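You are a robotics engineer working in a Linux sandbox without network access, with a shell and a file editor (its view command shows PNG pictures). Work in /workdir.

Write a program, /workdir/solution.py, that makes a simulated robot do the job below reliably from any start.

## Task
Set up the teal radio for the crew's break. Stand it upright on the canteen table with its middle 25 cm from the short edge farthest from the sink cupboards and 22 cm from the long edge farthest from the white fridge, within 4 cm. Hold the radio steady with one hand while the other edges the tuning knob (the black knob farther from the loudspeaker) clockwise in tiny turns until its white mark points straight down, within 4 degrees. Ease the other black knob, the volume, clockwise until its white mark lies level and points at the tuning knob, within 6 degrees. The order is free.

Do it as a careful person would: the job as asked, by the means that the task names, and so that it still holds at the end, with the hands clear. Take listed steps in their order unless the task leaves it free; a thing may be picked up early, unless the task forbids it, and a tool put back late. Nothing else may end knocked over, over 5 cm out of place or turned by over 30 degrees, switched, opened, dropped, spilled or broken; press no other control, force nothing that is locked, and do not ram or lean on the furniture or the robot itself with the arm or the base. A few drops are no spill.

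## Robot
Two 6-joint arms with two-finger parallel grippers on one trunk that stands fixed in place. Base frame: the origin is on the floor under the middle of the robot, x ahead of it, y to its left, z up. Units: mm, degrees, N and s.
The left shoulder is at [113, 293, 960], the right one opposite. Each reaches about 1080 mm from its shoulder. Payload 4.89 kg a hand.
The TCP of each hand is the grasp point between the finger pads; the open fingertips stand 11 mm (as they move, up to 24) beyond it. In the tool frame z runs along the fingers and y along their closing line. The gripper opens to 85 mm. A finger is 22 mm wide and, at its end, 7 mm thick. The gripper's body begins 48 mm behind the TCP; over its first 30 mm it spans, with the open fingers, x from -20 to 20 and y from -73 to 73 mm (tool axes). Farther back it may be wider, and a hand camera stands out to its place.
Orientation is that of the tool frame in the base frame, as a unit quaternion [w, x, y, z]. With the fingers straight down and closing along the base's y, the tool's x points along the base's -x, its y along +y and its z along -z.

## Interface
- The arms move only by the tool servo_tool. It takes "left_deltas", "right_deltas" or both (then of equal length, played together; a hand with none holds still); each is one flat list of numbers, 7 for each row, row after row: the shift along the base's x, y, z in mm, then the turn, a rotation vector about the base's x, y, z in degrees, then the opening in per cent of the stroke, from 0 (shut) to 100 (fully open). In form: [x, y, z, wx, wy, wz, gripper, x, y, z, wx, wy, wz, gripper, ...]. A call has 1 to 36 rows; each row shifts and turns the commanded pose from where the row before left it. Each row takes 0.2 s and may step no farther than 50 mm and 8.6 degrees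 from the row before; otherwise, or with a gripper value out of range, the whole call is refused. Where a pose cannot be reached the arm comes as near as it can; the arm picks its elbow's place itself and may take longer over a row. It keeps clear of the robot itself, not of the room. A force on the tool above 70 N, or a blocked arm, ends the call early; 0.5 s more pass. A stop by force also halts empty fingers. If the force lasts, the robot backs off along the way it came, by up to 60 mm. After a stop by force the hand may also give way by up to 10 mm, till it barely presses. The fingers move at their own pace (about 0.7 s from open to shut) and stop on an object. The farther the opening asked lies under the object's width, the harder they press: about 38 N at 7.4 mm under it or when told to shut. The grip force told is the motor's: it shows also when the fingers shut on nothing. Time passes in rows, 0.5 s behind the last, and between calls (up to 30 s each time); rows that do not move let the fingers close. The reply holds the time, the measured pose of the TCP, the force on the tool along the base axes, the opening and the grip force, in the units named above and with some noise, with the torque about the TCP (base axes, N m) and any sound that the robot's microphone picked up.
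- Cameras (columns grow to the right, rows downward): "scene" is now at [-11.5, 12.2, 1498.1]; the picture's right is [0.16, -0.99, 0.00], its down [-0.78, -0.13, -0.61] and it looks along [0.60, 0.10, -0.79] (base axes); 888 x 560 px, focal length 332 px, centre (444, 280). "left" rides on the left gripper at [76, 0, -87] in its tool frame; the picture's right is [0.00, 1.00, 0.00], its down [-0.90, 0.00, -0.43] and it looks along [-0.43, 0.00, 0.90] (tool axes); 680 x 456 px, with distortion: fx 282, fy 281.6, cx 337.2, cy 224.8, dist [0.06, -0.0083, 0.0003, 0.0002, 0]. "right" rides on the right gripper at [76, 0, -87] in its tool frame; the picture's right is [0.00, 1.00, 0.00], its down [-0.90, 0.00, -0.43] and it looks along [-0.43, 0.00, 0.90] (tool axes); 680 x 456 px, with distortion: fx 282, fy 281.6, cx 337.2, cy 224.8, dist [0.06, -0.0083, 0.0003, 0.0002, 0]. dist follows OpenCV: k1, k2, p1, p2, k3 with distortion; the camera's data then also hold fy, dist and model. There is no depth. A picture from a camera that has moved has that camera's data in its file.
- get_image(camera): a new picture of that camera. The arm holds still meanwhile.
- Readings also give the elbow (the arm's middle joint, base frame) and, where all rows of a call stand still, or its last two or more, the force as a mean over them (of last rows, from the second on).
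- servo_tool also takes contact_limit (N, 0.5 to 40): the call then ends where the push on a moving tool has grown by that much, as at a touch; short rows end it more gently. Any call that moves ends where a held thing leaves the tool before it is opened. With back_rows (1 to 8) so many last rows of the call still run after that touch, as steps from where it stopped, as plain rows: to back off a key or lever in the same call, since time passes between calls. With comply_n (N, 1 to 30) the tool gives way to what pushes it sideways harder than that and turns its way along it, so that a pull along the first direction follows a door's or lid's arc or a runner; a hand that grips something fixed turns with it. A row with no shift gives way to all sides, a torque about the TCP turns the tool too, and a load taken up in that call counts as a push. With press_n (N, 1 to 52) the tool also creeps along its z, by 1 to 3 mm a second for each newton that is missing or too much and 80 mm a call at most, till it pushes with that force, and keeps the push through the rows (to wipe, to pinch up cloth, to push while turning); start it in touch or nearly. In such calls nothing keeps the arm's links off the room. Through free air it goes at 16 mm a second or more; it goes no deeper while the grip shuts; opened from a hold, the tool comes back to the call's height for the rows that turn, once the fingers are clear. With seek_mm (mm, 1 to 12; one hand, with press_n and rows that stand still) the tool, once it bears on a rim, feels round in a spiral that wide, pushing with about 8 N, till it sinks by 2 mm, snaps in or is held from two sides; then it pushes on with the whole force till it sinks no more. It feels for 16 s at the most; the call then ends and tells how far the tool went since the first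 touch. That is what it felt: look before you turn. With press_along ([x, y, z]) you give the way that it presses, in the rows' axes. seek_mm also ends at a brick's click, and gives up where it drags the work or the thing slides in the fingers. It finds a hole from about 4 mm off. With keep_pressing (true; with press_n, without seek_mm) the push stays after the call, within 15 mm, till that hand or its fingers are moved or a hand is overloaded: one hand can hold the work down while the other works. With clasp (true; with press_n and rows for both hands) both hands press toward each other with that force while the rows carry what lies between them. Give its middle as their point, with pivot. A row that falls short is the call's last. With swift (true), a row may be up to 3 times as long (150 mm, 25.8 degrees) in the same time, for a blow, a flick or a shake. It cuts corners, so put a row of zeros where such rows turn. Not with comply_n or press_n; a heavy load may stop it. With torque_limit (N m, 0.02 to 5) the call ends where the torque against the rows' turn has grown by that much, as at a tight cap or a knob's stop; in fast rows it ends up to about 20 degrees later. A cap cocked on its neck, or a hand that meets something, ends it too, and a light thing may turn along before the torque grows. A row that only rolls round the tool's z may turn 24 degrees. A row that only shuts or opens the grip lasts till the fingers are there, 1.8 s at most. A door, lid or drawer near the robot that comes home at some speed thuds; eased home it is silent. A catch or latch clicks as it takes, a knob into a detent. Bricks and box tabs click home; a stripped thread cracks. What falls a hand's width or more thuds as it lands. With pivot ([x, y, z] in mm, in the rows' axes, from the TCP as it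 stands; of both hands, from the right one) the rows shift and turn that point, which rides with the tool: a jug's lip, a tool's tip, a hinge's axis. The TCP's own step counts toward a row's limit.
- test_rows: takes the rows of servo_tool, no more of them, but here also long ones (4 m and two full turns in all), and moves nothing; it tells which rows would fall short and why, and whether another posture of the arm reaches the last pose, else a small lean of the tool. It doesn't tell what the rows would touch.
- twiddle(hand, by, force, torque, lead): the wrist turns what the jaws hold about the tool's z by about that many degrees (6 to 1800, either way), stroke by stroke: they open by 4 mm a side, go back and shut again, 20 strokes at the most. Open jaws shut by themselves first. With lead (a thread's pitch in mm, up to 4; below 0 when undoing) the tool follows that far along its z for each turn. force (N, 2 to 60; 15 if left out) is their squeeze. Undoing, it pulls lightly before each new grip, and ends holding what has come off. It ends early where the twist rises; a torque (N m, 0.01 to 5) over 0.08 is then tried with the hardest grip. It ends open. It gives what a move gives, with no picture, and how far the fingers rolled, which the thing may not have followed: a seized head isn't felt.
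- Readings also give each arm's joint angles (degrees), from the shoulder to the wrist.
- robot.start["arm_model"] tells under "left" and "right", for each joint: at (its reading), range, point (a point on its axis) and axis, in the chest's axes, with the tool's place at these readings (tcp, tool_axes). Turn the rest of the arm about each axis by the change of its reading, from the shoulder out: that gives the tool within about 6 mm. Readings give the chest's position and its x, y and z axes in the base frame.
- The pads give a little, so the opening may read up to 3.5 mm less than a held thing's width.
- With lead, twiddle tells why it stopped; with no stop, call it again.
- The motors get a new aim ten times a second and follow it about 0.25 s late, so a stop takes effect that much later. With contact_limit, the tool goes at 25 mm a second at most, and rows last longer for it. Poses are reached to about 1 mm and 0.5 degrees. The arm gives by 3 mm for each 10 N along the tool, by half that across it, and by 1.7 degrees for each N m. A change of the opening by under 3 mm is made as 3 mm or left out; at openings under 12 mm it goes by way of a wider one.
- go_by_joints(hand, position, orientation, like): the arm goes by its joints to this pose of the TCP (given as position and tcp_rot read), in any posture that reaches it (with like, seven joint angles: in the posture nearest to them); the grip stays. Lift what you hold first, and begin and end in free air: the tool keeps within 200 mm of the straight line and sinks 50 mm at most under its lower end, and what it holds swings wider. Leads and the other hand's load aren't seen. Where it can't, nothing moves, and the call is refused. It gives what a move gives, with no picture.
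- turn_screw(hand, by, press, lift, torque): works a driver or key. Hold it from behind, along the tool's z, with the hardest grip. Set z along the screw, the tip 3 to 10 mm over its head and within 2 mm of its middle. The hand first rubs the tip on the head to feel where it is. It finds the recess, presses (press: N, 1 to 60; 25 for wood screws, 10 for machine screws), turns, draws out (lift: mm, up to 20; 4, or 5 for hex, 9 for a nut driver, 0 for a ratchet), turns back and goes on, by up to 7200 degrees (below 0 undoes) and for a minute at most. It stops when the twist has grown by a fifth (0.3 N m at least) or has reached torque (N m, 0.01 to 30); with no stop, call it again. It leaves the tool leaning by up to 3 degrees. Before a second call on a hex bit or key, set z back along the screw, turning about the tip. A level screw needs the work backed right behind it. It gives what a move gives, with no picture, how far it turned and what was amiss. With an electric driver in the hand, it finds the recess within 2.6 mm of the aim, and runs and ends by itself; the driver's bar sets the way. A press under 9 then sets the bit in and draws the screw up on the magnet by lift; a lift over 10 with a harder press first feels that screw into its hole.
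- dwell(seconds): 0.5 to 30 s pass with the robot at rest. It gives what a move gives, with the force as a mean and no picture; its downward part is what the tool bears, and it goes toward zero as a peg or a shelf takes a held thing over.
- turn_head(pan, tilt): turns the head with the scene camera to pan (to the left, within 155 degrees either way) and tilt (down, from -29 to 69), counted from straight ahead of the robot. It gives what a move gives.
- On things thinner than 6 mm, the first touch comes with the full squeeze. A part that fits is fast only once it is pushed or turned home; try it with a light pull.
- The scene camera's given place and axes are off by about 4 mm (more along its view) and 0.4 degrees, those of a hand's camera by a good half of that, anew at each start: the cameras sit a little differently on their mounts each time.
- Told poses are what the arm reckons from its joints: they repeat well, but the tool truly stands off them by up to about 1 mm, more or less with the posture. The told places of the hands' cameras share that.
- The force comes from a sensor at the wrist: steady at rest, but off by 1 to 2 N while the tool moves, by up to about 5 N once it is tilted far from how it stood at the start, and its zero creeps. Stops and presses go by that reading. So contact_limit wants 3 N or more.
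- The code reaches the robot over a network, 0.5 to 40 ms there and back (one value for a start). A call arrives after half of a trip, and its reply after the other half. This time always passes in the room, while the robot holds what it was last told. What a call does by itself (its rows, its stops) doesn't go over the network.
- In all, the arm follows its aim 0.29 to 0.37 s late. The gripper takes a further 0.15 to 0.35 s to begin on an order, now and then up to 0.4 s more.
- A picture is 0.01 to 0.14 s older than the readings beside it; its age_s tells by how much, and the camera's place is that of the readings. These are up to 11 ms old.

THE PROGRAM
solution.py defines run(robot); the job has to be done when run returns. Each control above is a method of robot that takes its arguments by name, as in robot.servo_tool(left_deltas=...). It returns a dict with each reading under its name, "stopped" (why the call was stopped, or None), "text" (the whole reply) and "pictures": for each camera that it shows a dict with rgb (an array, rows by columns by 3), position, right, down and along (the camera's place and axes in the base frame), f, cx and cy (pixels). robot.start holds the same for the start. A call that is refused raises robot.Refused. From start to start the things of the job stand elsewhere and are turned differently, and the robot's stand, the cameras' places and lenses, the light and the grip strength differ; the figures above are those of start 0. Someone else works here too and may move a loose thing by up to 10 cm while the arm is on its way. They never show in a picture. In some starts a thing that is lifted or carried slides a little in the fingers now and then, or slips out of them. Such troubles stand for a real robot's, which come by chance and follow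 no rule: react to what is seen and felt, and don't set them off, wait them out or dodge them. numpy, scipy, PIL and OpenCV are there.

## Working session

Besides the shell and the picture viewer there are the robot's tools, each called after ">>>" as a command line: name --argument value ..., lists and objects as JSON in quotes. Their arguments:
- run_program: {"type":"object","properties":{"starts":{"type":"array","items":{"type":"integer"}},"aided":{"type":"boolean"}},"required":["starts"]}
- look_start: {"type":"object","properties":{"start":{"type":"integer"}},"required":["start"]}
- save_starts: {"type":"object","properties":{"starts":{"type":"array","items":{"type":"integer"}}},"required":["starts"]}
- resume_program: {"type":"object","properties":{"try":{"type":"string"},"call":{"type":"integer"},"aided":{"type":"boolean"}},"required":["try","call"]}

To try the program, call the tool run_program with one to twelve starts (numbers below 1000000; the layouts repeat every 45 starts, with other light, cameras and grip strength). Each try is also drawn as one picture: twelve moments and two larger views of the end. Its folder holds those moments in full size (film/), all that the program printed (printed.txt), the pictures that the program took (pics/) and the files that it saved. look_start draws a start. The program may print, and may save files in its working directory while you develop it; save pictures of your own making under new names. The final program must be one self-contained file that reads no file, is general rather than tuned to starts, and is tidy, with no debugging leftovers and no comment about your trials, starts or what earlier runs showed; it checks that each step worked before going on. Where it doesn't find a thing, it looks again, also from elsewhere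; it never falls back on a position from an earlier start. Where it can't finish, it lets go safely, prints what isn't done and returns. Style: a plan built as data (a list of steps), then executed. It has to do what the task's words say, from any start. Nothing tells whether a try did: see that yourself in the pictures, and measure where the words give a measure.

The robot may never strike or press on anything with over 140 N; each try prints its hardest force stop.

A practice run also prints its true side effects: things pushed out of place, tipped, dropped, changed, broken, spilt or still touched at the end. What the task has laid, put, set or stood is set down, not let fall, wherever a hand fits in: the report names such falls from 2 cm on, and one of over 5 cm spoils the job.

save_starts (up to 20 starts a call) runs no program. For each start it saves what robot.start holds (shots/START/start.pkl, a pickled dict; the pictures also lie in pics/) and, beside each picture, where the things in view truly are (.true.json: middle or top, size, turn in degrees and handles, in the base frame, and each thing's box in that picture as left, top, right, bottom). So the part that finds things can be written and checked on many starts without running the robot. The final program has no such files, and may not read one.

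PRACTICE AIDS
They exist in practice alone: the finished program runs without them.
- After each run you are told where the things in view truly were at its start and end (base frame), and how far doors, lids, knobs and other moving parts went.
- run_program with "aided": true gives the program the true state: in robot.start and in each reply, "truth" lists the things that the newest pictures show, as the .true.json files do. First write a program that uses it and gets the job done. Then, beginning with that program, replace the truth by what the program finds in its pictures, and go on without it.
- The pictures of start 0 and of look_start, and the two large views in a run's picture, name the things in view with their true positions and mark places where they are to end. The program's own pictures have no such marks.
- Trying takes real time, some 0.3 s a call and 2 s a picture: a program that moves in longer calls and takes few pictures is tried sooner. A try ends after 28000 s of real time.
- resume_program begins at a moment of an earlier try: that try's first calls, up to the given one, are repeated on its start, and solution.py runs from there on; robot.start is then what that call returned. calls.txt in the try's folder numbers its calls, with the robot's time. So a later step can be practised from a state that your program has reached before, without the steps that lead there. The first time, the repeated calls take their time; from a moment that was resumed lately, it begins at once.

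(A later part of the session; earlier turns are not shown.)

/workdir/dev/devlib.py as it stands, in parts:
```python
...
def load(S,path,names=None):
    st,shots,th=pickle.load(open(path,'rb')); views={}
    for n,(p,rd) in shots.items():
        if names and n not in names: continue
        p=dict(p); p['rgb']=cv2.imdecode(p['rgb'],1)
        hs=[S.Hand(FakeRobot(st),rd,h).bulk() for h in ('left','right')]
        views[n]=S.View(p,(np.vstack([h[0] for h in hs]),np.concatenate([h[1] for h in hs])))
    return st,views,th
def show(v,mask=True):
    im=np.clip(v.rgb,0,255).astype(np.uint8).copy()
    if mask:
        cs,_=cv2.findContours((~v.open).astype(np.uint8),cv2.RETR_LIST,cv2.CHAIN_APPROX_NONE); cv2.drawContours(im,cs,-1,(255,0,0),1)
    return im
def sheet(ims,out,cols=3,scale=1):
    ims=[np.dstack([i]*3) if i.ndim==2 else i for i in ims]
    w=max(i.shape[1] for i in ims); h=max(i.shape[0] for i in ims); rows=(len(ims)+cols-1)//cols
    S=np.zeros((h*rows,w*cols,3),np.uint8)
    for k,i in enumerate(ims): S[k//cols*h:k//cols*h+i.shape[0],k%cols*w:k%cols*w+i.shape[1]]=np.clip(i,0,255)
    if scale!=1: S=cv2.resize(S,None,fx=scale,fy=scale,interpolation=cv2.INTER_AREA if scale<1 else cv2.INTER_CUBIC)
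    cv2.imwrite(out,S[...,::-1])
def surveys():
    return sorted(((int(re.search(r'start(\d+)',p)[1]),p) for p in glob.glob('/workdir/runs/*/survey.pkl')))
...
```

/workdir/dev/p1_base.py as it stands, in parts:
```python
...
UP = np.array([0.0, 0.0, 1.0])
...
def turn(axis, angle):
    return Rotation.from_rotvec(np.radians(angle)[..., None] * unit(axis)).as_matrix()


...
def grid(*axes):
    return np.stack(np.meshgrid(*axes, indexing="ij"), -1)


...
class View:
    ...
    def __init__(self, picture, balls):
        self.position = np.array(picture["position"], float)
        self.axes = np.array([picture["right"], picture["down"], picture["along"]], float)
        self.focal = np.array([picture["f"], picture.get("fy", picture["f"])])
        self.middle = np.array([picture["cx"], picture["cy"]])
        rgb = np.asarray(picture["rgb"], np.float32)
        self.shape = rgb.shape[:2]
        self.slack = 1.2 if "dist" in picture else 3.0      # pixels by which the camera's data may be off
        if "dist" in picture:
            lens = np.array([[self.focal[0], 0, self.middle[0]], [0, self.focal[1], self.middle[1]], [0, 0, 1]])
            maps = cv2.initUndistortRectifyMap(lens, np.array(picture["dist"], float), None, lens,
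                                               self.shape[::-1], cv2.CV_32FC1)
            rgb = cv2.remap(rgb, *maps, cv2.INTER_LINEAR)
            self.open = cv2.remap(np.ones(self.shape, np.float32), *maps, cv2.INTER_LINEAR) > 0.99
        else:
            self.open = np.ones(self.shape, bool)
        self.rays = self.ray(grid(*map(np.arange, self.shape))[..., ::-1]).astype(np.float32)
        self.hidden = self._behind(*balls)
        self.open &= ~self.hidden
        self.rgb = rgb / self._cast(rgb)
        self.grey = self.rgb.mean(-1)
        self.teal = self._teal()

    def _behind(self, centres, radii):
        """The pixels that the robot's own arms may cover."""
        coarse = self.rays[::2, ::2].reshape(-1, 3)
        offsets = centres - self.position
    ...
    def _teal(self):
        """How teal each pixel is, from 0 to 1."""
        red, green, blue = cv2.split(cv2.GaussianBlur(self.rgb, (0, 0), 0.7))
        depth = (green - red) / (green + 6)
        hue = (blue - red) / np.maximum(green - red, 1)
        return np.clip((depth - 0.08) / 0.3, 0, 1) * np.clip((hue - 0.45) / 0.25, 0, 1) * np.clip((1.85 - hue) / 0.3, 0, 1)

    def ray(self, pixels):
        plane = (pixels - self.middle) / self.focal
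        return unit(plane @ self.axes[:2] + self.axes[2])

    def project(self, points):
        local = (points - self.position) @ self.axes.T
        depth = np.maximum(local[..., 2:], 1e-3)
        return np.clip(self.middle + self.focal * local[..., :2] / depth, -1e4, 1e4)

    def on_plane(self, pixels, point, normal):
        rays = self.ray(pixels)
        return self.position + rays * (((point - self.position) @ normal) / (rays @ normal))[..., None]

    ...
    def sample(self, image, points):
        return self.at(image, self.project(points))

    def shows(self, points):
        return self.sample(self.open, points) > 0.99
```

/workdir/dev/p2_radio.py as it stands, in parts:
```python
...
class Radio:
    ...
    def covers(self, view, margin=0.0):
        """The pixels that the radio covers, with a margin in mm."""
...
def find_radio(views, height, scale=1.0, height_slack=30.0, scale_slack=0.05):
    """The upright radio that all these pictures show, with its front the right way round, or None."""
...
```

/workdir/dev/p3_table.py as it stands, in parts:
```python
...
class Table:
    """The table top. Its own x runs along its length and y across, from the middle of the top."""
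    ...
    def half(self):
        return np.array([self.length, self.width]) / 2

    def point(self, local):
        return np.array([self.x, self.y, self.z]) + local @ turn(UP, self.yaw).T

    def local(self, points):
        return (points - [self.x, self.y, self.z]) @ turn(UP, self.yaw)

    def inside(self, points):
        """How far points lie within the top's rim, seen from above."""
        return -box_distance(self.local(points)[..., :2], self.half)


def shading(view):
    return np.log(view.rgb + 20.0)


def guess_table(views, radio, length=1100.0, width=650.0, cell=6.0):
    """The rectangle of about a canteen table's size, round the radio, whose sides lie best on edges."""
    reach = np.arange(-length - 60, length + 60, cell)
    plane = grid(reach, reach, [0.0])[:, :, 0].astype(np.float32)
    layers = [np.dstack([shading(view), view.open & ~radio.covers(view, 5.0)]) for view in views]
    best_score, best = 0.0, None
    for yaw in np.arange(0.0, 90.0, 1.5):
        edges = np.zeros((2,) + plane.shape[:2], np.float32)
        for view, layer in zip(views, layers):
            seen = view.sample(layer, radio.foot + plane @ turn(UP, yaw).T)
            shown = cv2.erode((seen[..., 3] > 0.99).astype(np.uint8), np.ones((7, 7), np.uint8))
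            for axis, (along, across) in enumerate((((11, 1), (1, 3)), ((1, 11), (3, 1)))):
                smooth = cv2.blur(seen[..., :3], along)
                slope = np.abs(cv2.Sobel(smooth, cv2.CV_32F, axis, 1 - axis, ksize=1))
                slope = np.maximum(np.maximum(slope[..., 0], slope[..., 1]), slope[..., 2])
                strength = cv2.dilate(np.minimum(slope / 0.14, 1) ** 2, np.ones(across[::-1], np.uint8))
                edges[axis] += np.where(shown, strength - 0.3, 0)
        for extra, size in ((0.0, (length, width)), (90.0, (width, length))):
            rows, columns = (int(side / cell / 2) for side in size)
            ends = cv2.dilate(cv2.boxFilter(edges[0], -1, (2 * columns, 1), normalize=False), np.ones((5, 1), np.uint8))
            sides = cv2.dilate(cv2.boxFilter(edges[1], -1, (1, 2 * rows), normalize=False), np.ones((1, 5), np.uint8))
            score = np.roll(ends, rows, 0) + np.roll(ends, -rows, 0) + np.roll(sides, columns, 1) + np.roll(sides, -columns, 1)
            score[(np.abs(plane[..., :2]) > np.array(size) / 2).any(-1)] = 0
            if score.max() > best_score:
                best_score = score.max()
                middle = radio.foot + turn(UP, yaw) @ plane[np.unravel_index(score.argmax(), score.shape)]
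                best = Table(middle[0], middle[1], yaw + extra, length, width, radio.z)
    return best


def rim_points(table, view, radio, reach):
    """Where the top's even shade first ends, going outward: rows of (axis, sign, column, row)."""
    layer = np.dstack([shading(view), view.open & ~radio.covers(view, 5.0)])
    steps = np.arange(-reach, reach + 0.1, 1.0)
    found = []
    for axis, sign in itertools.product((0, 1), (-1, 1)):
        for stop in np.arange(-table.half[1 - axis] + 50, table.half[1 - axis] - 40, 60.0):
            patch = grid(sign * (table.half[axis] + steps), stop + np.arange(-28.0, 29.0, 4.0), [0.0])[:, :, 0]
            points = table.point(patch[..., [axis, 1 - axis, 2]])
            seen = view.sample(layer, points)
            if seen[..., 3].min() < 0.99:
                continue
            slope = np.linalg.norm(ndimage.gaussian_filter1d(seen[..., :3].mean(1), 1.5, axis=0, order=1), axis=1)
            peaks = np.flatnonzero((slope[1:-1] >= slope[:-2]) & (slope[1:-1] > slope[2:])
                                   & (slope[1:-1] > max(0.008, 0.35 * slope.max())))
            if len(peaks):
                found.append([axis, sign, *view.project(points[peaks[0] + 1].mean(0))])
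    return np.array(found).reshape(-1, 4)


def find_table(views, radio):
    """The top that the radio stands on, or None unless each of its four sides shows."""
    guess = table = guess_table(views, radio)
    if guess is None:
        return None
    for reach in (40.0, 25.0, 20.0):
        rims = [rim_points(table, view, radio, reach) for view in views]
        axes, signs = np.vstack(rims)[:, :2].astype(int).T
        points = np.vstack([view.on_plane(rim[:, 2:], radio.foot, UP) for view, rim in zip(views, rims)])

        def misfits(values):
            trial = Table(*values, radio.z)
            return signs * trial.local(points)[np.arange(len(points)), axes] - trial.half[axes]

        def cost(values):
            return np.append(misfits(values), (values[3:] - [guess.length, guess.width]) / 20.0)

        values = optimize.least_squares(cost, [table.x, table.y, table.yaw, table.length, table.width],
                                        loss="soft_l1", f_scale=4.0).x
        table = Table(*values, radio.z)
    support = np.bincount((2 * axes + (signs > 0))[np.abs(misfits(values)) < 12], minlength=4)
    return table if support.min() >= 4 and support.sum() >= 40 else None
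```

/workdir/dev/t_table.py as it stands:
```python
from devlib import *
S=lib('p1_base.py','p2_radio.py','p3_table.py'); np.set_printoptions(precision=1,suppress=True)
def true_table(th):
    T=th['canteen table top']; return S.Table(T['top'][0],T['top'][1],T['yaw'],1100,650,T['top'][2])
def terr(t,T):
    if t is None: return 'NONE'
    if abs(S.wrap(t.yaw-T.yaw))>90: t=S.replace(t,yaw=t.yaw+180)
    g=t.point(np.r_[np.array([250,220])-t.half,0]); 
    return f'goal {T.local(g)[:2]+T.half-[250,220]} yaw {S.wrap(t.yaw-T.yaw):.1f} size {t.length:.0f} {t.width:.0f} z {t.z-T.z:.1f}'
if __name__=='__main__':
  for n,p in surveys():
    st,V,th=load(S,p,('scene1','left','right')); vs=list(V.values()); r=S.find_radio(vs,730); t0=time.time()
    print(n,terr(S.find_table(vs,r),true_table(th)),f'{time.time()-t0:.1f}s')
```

View /tmp/a.png

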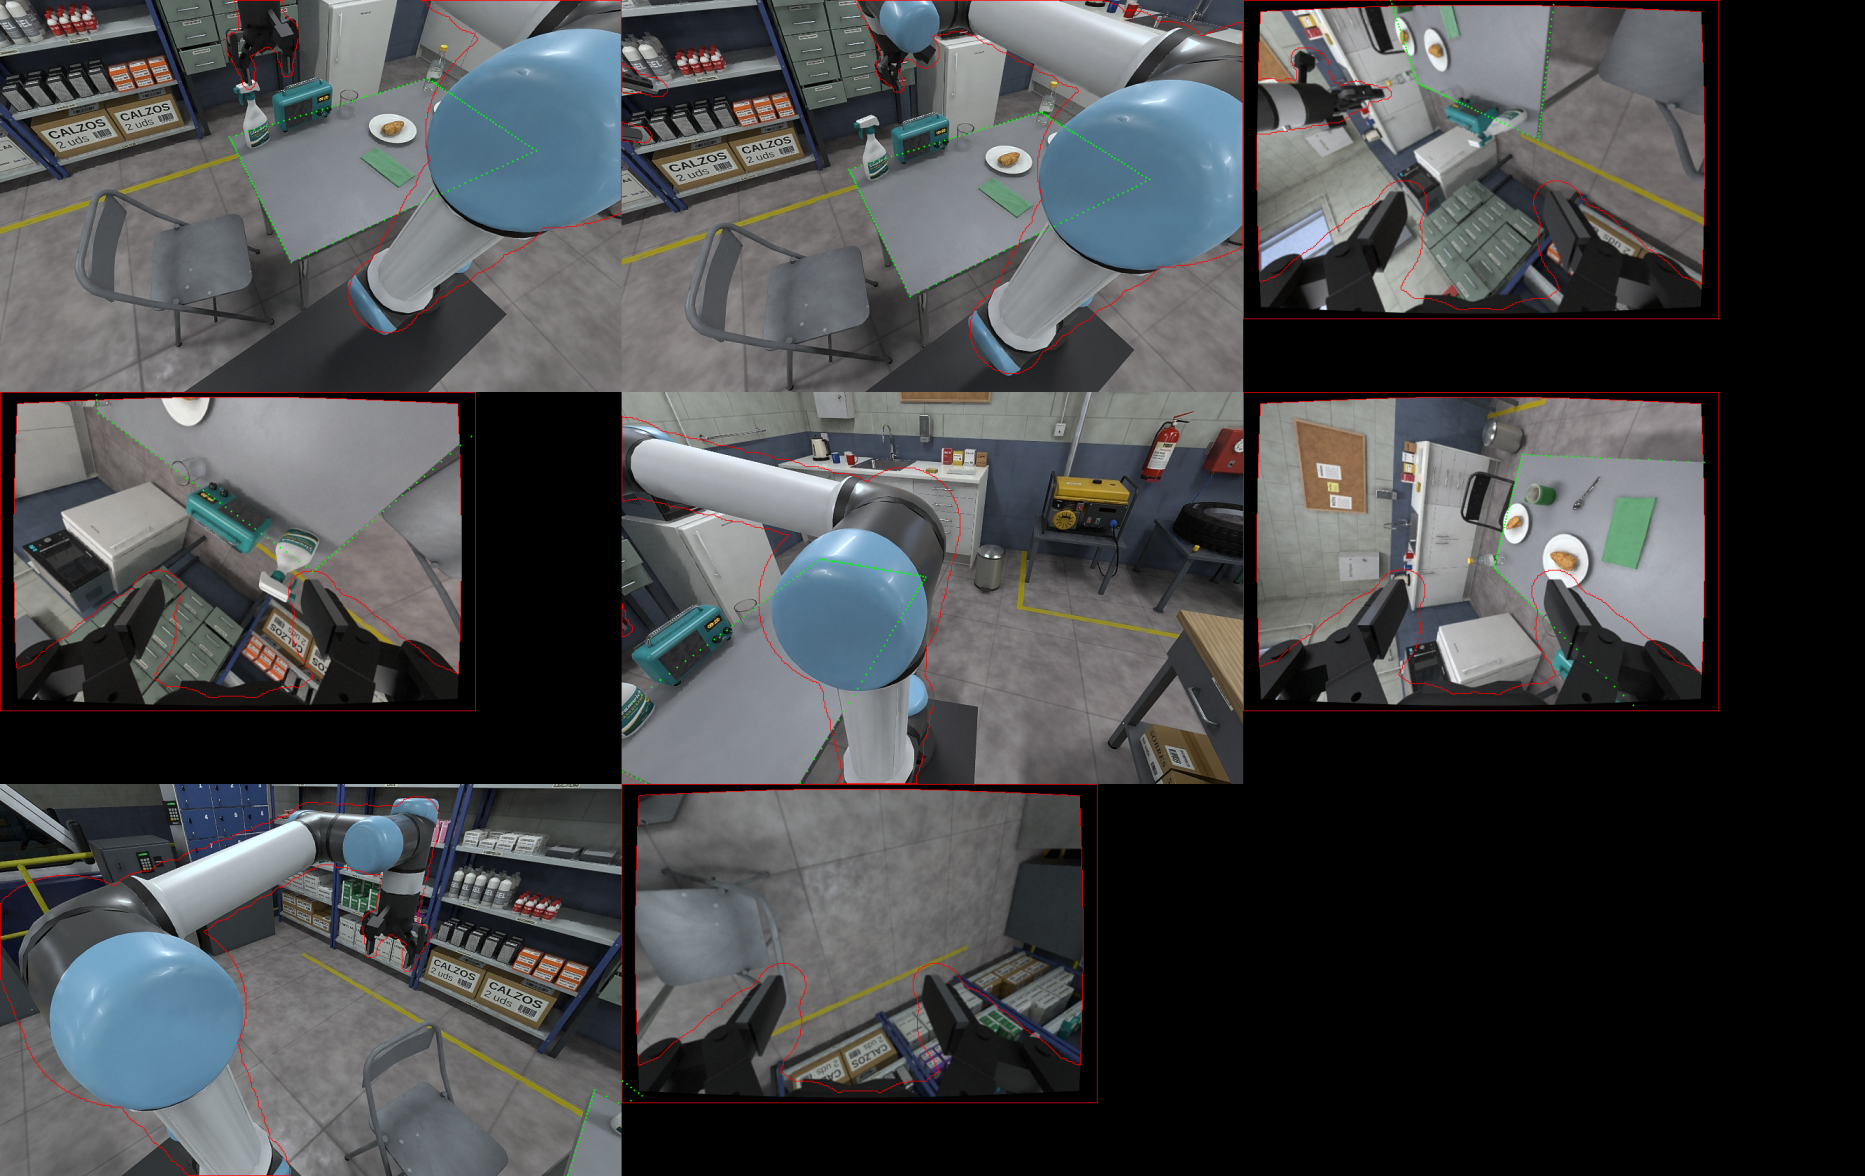

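```bash
cd /workdir/dev && cat > /tmp/v2.py <<'E'
import sys; sys.path.insert(0,'/workdir/dev')
from t_table import *
def busy(v):
    sh=cv2.GaussianBlur(S.shading(v),(0,0),1.0)
    g=np.sqrt(cv2.Sobel(sh,cv2.CV_32F,1,0,ksize=3,scale=1/8)**2+cv2.Sobel(sh,cv2.CV_32F,0,1,ksize=3,scale=1/8)**2).max(-1)
    return g
ims=[]
for n,p in surveys():
    st,V,th=load(S,p,('scene1','left','right')); T=true_table(th); out=[]
    for k,v in V.items():
        g=busy(v); px=S.grid(*map(np.arange,v.shape))[...,::-1]
        P=v.on_plane(px,T.z*S.UP,S.UP); ins=(T.inside(P)>15)&v.open&(v.rays[...,2]<0)
        out.append(f'{k} g {np.percentile(g[ins],[20,50])*1000} rgb {np.median(v.rgb[ins],0)}')
        if n in (75,15,42): ims.append(np.clip(g/0.02,0,1)*255*v.open)
    print(n,*out)
sheet(ims,'/tmp/a.png',3,0.7)
E
python3 /tmp/v2.py
```

```text
15 scene1 g [5.3 9. ] rgb [121.2 123.2 126.7] left g [ 4.4 10.8] rgb [116.1 119.  123.1] right g [2.1 3.9] rgb [129.2 131.3 130.3]
42 scene1 g [ 5.4 11. ] rgb [148.7 150.2 161.1] left g [ 5.  11.3] rgb [152.5 154.8 165. ] right g [2.3 4.2] rgb [144.9 146.  155.7]
46 scene1 g [2.9 5.3] rgb [183.8 187.9 196.8] left g [2.8 5. ] rgb [179.4 183.2 193.7] right g [2.2 3.9] rgb [148.9 154.2 151.3]
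51 scene1 g [1.8 3.4] rgb [184.1 184.8 188.9] left g [3.6 6.4] rgb [197.4 196.9 204.8] right g [1.6 2.8] rgb [203.6 204.  205.6]
53 scene1 g [2.9 5.3] rgb [132.8 136.  145.3] left g [2.5 4.2] rgb [132.8 133.1 138.2] right g [2.2 3.7] rgb [129.1 132.  130.9]
58 scene1 g [4.7 8. ] rgb [139.1 146.4 155.7] left g [3.5 5.9] rgb [155.3 160.4 169.1] right g [3.7 6.1] rgb [156.2 158.8 158.6]
62 scene1 g [3.  5.1] rgb [124.1 127.3 131.2] left g [1.8 3.2] rgb [150.4 151.2 153.9] right g [3.9 6.5] rgb [141.6 144.1 142.8]
66 scene1 g [3.7 7.6] rgb [143.1 153.2 155.4] left g [2.8 5.8] rgb [154.3 157.5 158.7] right g [4.  7.5] rgb [141.5 144.9 149.6]
68 scene1 g [5.4 9.5] rgb [125.2 130.5 134. ] left g [4.3 9.4] rgb [123.6 127.  132. ] right g [2.4 4.5] rgb [124.5 126.7 125.9]
75 scene1 g [2.2 3.7] rgb [130.  134.5 140. ] left g [2.7 4.8] rgb [143.8 147.9 153.9] right g [2.5 3.9] rgb [142.  142.6 145.7]
78 scene1 g [2.6 4.6] rgb [160.6 167.1 175.9] left g [1.7 3.2] rgb [163.9 165.4 168.5] right g [2.  3.5] rgb [156.8 159.2 159.8]
82 scene1 g [4.2 7. ] rgb [162.5 164.3 175.3] left g [2.6 4.4] rgb [169.4 169.5 177.8] right g [2.8 4.8] rgb [185.3 186.6 185.6]
83 scene1 g [3.  5.7] rgb [160.5 165.7 172.2] left g [2.6 5. ] rgb [167.4 174.  182.4] right g [2.5 4.7] rgb [183.1 186.1 185.4]
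86 scene1 g [3. 6.] rgb [142.9 147.4 157. ] left g [2.4 4.6] rgb [173.3 174.9 176.9] right g [2.3 4.8] rgb [157.6 159.8 179. ]
```

View /tmp/a.png

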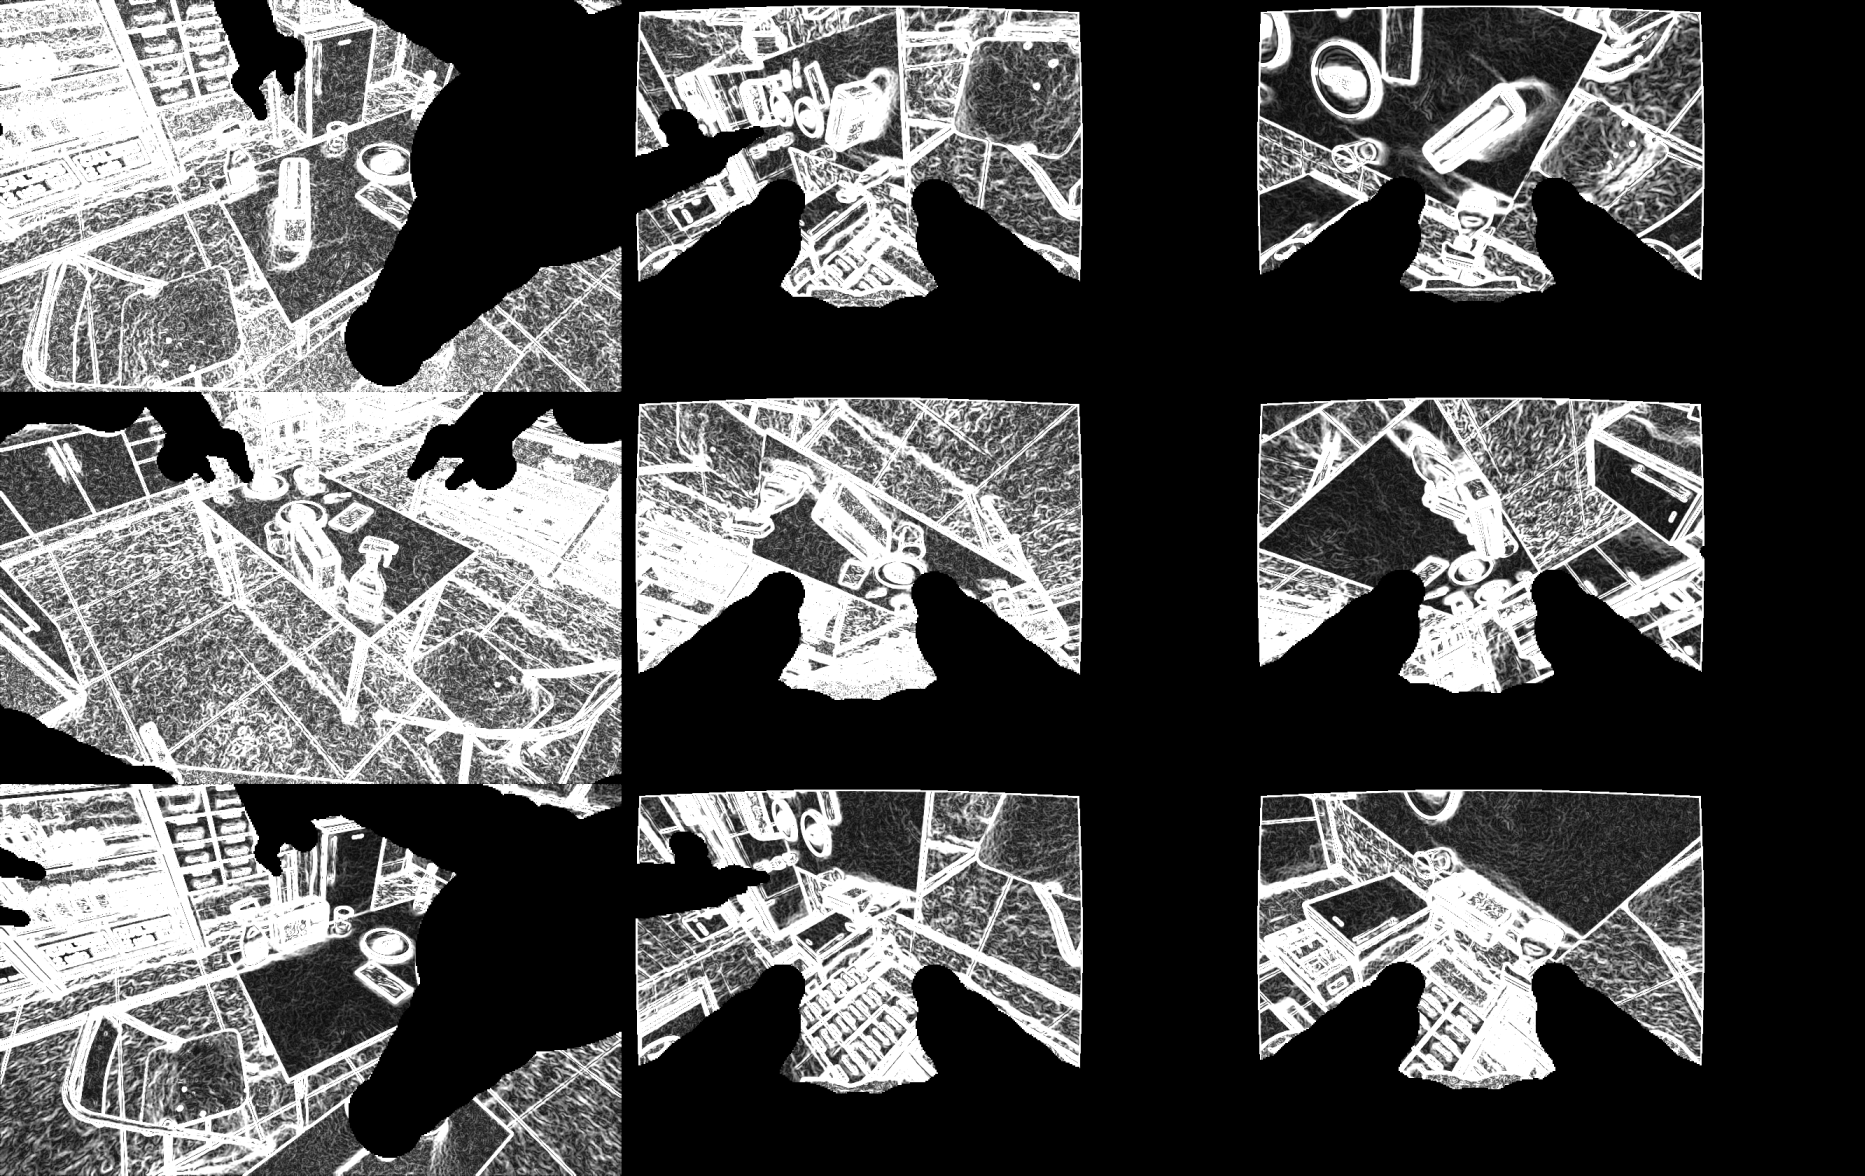

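```bash
cd /workdir/dev && python3 - <<'E'
import re
s=open('p1_base.py').read()
s=s.replace("""        self.teal = self._teal()

""","""        self.teal = self._teal()
        self.shade = np.log(self.rgb + 20.0)
        self.rough = self._rough()

""")
s=s.replace("""    def ray(self, pixels):""",'''    def _rough(self):
        """How fast the shade changes at each pixel, in units of the picture's grain."""
        smooth = cv2.GaussianBlur(self.shade, (0, 0), 1.0)
        slope = np.hypot(*(cv2.Sobel(smooth, cv2.CV_32F, i, 1 - i, scale=1 / 8) for i in (0, 1))).max(-1)
        return slope / max(np.percentile(cv2.blur(slope, (7, 7))[self.open & (self.grey < 245)], 4), 0.002)

    def ray(self, pixels):''')
open('p1_base.py','w').write(s)
s=open('p3_table.py').read()
s=s.replace('''def shading(view):
    return np.log(view.rgb + 20.0)


''','').replace('shading(view)','view.shade')
open('p3_table.py','w').write(s)
E
cat > /tmp/v2.py <<'E'
import sys; sys.path.insert(0,'/workdir/dev')
from t_table import *
ims=[]
for n,p in surveys():
    st,V,th=load(S,p,('scene1','left','right','hend0','hend1')); T=true_table(th); out=[]
    for k,v in V.items():
        g=cv2.blur(v.rough,(5,5)); px=S.grid(*map(np.arange,v.shape))[...,::-1]
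        P=v.on_plane(px,T.z*S.UP,S.UP); ins=(T.inside(P)>15)&v.open&(v.rays[...,2]<0); o=(T.inside(P)<-30)&(T.inside(P)>-400)&v.open&(v.rays[...,2]<0)
        if ins.sum()>100: out.append(f'{k} {np.percentile(g[ins],[20,50])} {np.percentile(g[o],[10,30])}')
    print(n,*out)
E
python3 /tmp/v2.py
```

```text
15 scene1 [1.  1.4] [1.3 1.7] left [1.1 3.1] [1.2 1.8] right [1.2 2. ] [2.1 3.4]
42 scene1 [1.1 2.4] [1.4 1.9] left [1.  2.6] [1.3 1.8] right [1.1 1.6] [2.3 3.6]
46 scene1 [1.  1.5] [1.8 2.5] left [1.  1.5] [1.8 2.6] right [1.1 1.6] [2.4 3.6] hend0 [1.  1.9] [2.6 3.9]
51 scene1 [0.9 1.7] [2.  3.3] left [1.  1.5] [1.4 2. ] right [0.9 1.4] [2.1 3.9] hend0 [1.1 2.5] [2.1 3.9]
53 scene1 [1.  1.6] [1.8 2.5] left [1.1 1.4] [2.2 3.3] right [1.1 1.6] [1.9 3.6] hend0 [1.  1.8] [2.5 3.8]
58 scene1 [1.  1.3] [1.4 1.9] left [1.1 1.4] [1.7 2.5] right [1.1 1.4] [2.  3.2] hend0 [1.  1.4] [1.6 2.1]
62 scene1 [1.  1.4] [1.7 2.4] left [1.  1.5] [2.9 5. ] right [1.1 1.5] [2.2 3.8] hend0 [1.  1.4] [1.8 2.5]
66 scene1 [1.  2.1] [1.6 2.3] left [1.1 2.3] [2.  3.1] right [1.1 1.9] [1.5 2.3] hend0 [1.1 2.7] [2.2 3.2]
68 scene1 [0.9 1.4] [1.3 1.8] left [1.1 2.5] [1.2 1.8] right [1.2 1.9] [2.2 3.5] hend0 [1.1 1.8] [2.2 4.1]
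75 scene1 [0.9 1.2] [1.7 2.6] left [0.9 1.4] [1.4 2.1] right [1.1 1.3] [1.8 3. ] hend0 [1.  1.4] [1.9 3.3]
78 scene1 [0.9 1.4] [1.7 2.4] left [0.9 1.5] [2.9 5.3] right [1.1 1.7] [2.4 4.9] hend0 [1.  1.8] [2.6 4.2]
82 scene1 [1.  1.3] [1.4 2. ] left [1.1 1.5] [2.1 3.4] right [1.1 1.5] [2.4 3.9] hend0 [1.  1.5] [2.  2.9]
83 scene1 [1.  1.5] [1.5 2.2] left [1.1 2. ] [1.4 2.5] right [1.1 1.6] [2.2 3.2] hend0 [1.1 1.8] [1.8 3.6]
86 scene1 [1.1 2.1] [1.7 2.3] left [1.1 1.8] [2.5 3.9] right [1.  2.1] [1.9 2.9] hend0 [0.8 2.8] [1.8 2.7]
```

```bash
cd /workdir/dev && python3 - <<'E'
s=open('p3_table.py').read()
a=s.index('def guess_table'); b=s.index('def rim_points')
s=s[:a]+'''def guess_table(views, radio, length=1100.0, width=650.0, cell=8.0):
    """The rectangle of about a canteen table's size, round the radio, that is calmest within and best edged."""
    reach = np.arange(-length - 60, length + 60, cell)
    plane = grid(reach, reach, [0.0])[:, :, 0].astype(np.float32)
    layers = [np.dstack([view.grey, view.shade[..., 0] - view.shade[..., 2], np.zeros(view.shape, np.float32)]) for view in views]
    for view, layer in zip(views, layers):
        layer[..., 0] = view.shade.mean(-1)
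        layer[..., 1] = np.clip((1.8 - cv2.blur(view.rough, (5, 5))) / 0.6, 0, 1)
        layer[..., 2] = view.open & ~radio.covers(view, 5.0)
    best_score, best = 0.0, None
    for yaw in np.arange(0.0, 90.0, 2.0):
        edges, calm = np.zeros((2,) + plane.shape[:2], np.float32), 0.0
        for view, layer in zip(views, layers):
            shade, still, shown = cv2.split(view.sample(layer, radio.foot + plane @ turn(UP, yaw).T))
            shown = cv2.erode((shown > 0.99).astype(np.uint8), np.ones((5, 5), np.uint8))
            calm += shown * (still - 0.3)
            for axis, (along, across) in enumerate((((9, 1), (3, 1)), ((1, 9), (1, 3)))):
                slope = np.abs(cv2.Sobel(cv2.blur(shade, along), cv2.CV_32F, axis, 1 - axis, ksize=1))
                edges[axis] += shown * (cv2.dilate(np.minimum(slope / 0.14, 1) ** 2, np.ones(across, np.uint8)) - 0.3)
        for extra, size in ((0.0, (length, width)), (90.0, (width, length))):
            rows, columns = (int(side / cell / 2) for side in size)
            ends = cv2.dilate(cv2.boxFilter(edges[0], -1, (2 * columns, 1), normalize=False), np.ones((3, 1), np.uint8))
            sides = cv2.dilate(cv2.boxFilter(edges[1], -1, (1, 2 * rows), normalize=False), np.ones((1, 3), np.uint8))
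            score = np.roll(ends, rows, 0) + np.roll(ends, -rows, 0) + np.roll(sides, columns, 1) + np.roll(sides, -columns, 1)
            score += 3 * (rows + columns) * WEIGHT * cv2.blur(calm, (2 * columns, 2 * rows))
            score[(np.abs(plane[..., :2]) > np.array(size) / 2).any(-1)] = 0
            if score.max() > best_score:
                best_score = score.max()
                middle = radio.foot + turn(UP, yaw) @ plane[np.unravel_index(score.argmax(), score.shape)]
                best = Table(middle[0], middle[1], yaw + extra, length, width, radio.z)
    return best


'''+s[b:]
s=s.replace("""    layers = [np.dstack([view.grey, view.shade[..., 0] - view.shade[..., 2], np.zeros(view.shape, np.float32)]) for view in views]
    for view, layer in zip(views, layers):
        layer[..., 0] = view.shade.mean(-1)
        layer[..., 1] = np.clip((1.8 - cv2.blur(view.rough, (5, 5))) / 0.6, 0, 1)
        layer[..., 2] = view.open & ~radio.covers(view, 5.0)
""","""    layers = [np.dstack([view.shade.mean(-1), np.clip((1.8 - cv2.blur(view.rough, (5, 5))) / 0.6, 0, 1),
                         view.open & ~radio.covers(view, 5.0)]) for view in views]
""")
open('p3_table.py','w').write(s)
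E
cat > /tmp/v3.py <<'E'
import sys; sys.path.insert(0,'/workdir/dev')
from t_table import *
def e(t,T):
    if t is None: return '  --'
    return f'{min(np.linalg.norm(T.local(S.replace(t,yaw=t.yaw+k).point(np.r_[np.array([250,220])-t.half,0]))[:2]+T.half-[250,220]) for k in (0,180)):4.0f}'
for n,p in surveys():
    st,V,th=load(S,p,('scene1','left','right')); vs=list(V.values()); r=S.find_radio(vs,730); T=true_table(th); o=[]
    for w in (0,1,2.5):
        S.WEIGHT=w; t0=time.time(); o.append(e(S.guess_table(vs,r),T)); dt=time.time()-t0
        o+= [e(S.guess_table([v],r),T) for v in vs]+['|']
    print(n,*o,f'{dt:.1f}')
E
python3 /tmp/v3.py
```

```text
15   12    8    7  258 |   12    8    7    7 |    7    8    7   15 | 0.9
42    7    3    4   18 |    7   13    4   14 |    7   13   12   14 | 1.0
46    8   27   16  229 |    8   20    8   22 |    8   20    8   10 | 0.9
51   21   21   14  510 |    6   21    6    6 |    2   16    6   18 | 1.0
53    4   33    6  270 |   11   33    6  240 |   11   33    6   11 | 1.0
58   11    6   27  522 |   11    6   19  291 |   11    7   19   18 | 1.0
62   16    4    5  589 |   16   12   10  261 |   10   12   10   21 | 1.0
66   19   12   16    4 |   12   20    4    4 |   12   20    4    4 | 1.1
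68   18  148   16  302 |   11   13   16   11 |   11   13   11   19 | 1.0
75  573  570  139  557 |    8    5  133   39 |   16    9  142   36 | 1.0
78    8    8   20  562 |    8   16   20    2 |    8   16   12    6 | 1.0
82    5   16  568  578 |    5   13   33  242 |    5   13   13    4 | 1.0
83   12   30   10   23 |    6   17   10   12 |    6    5    9   12 | 1.0
86   15   13  358   15 |   15   13    9   15 |   15   13    9   15 | 1.0
```

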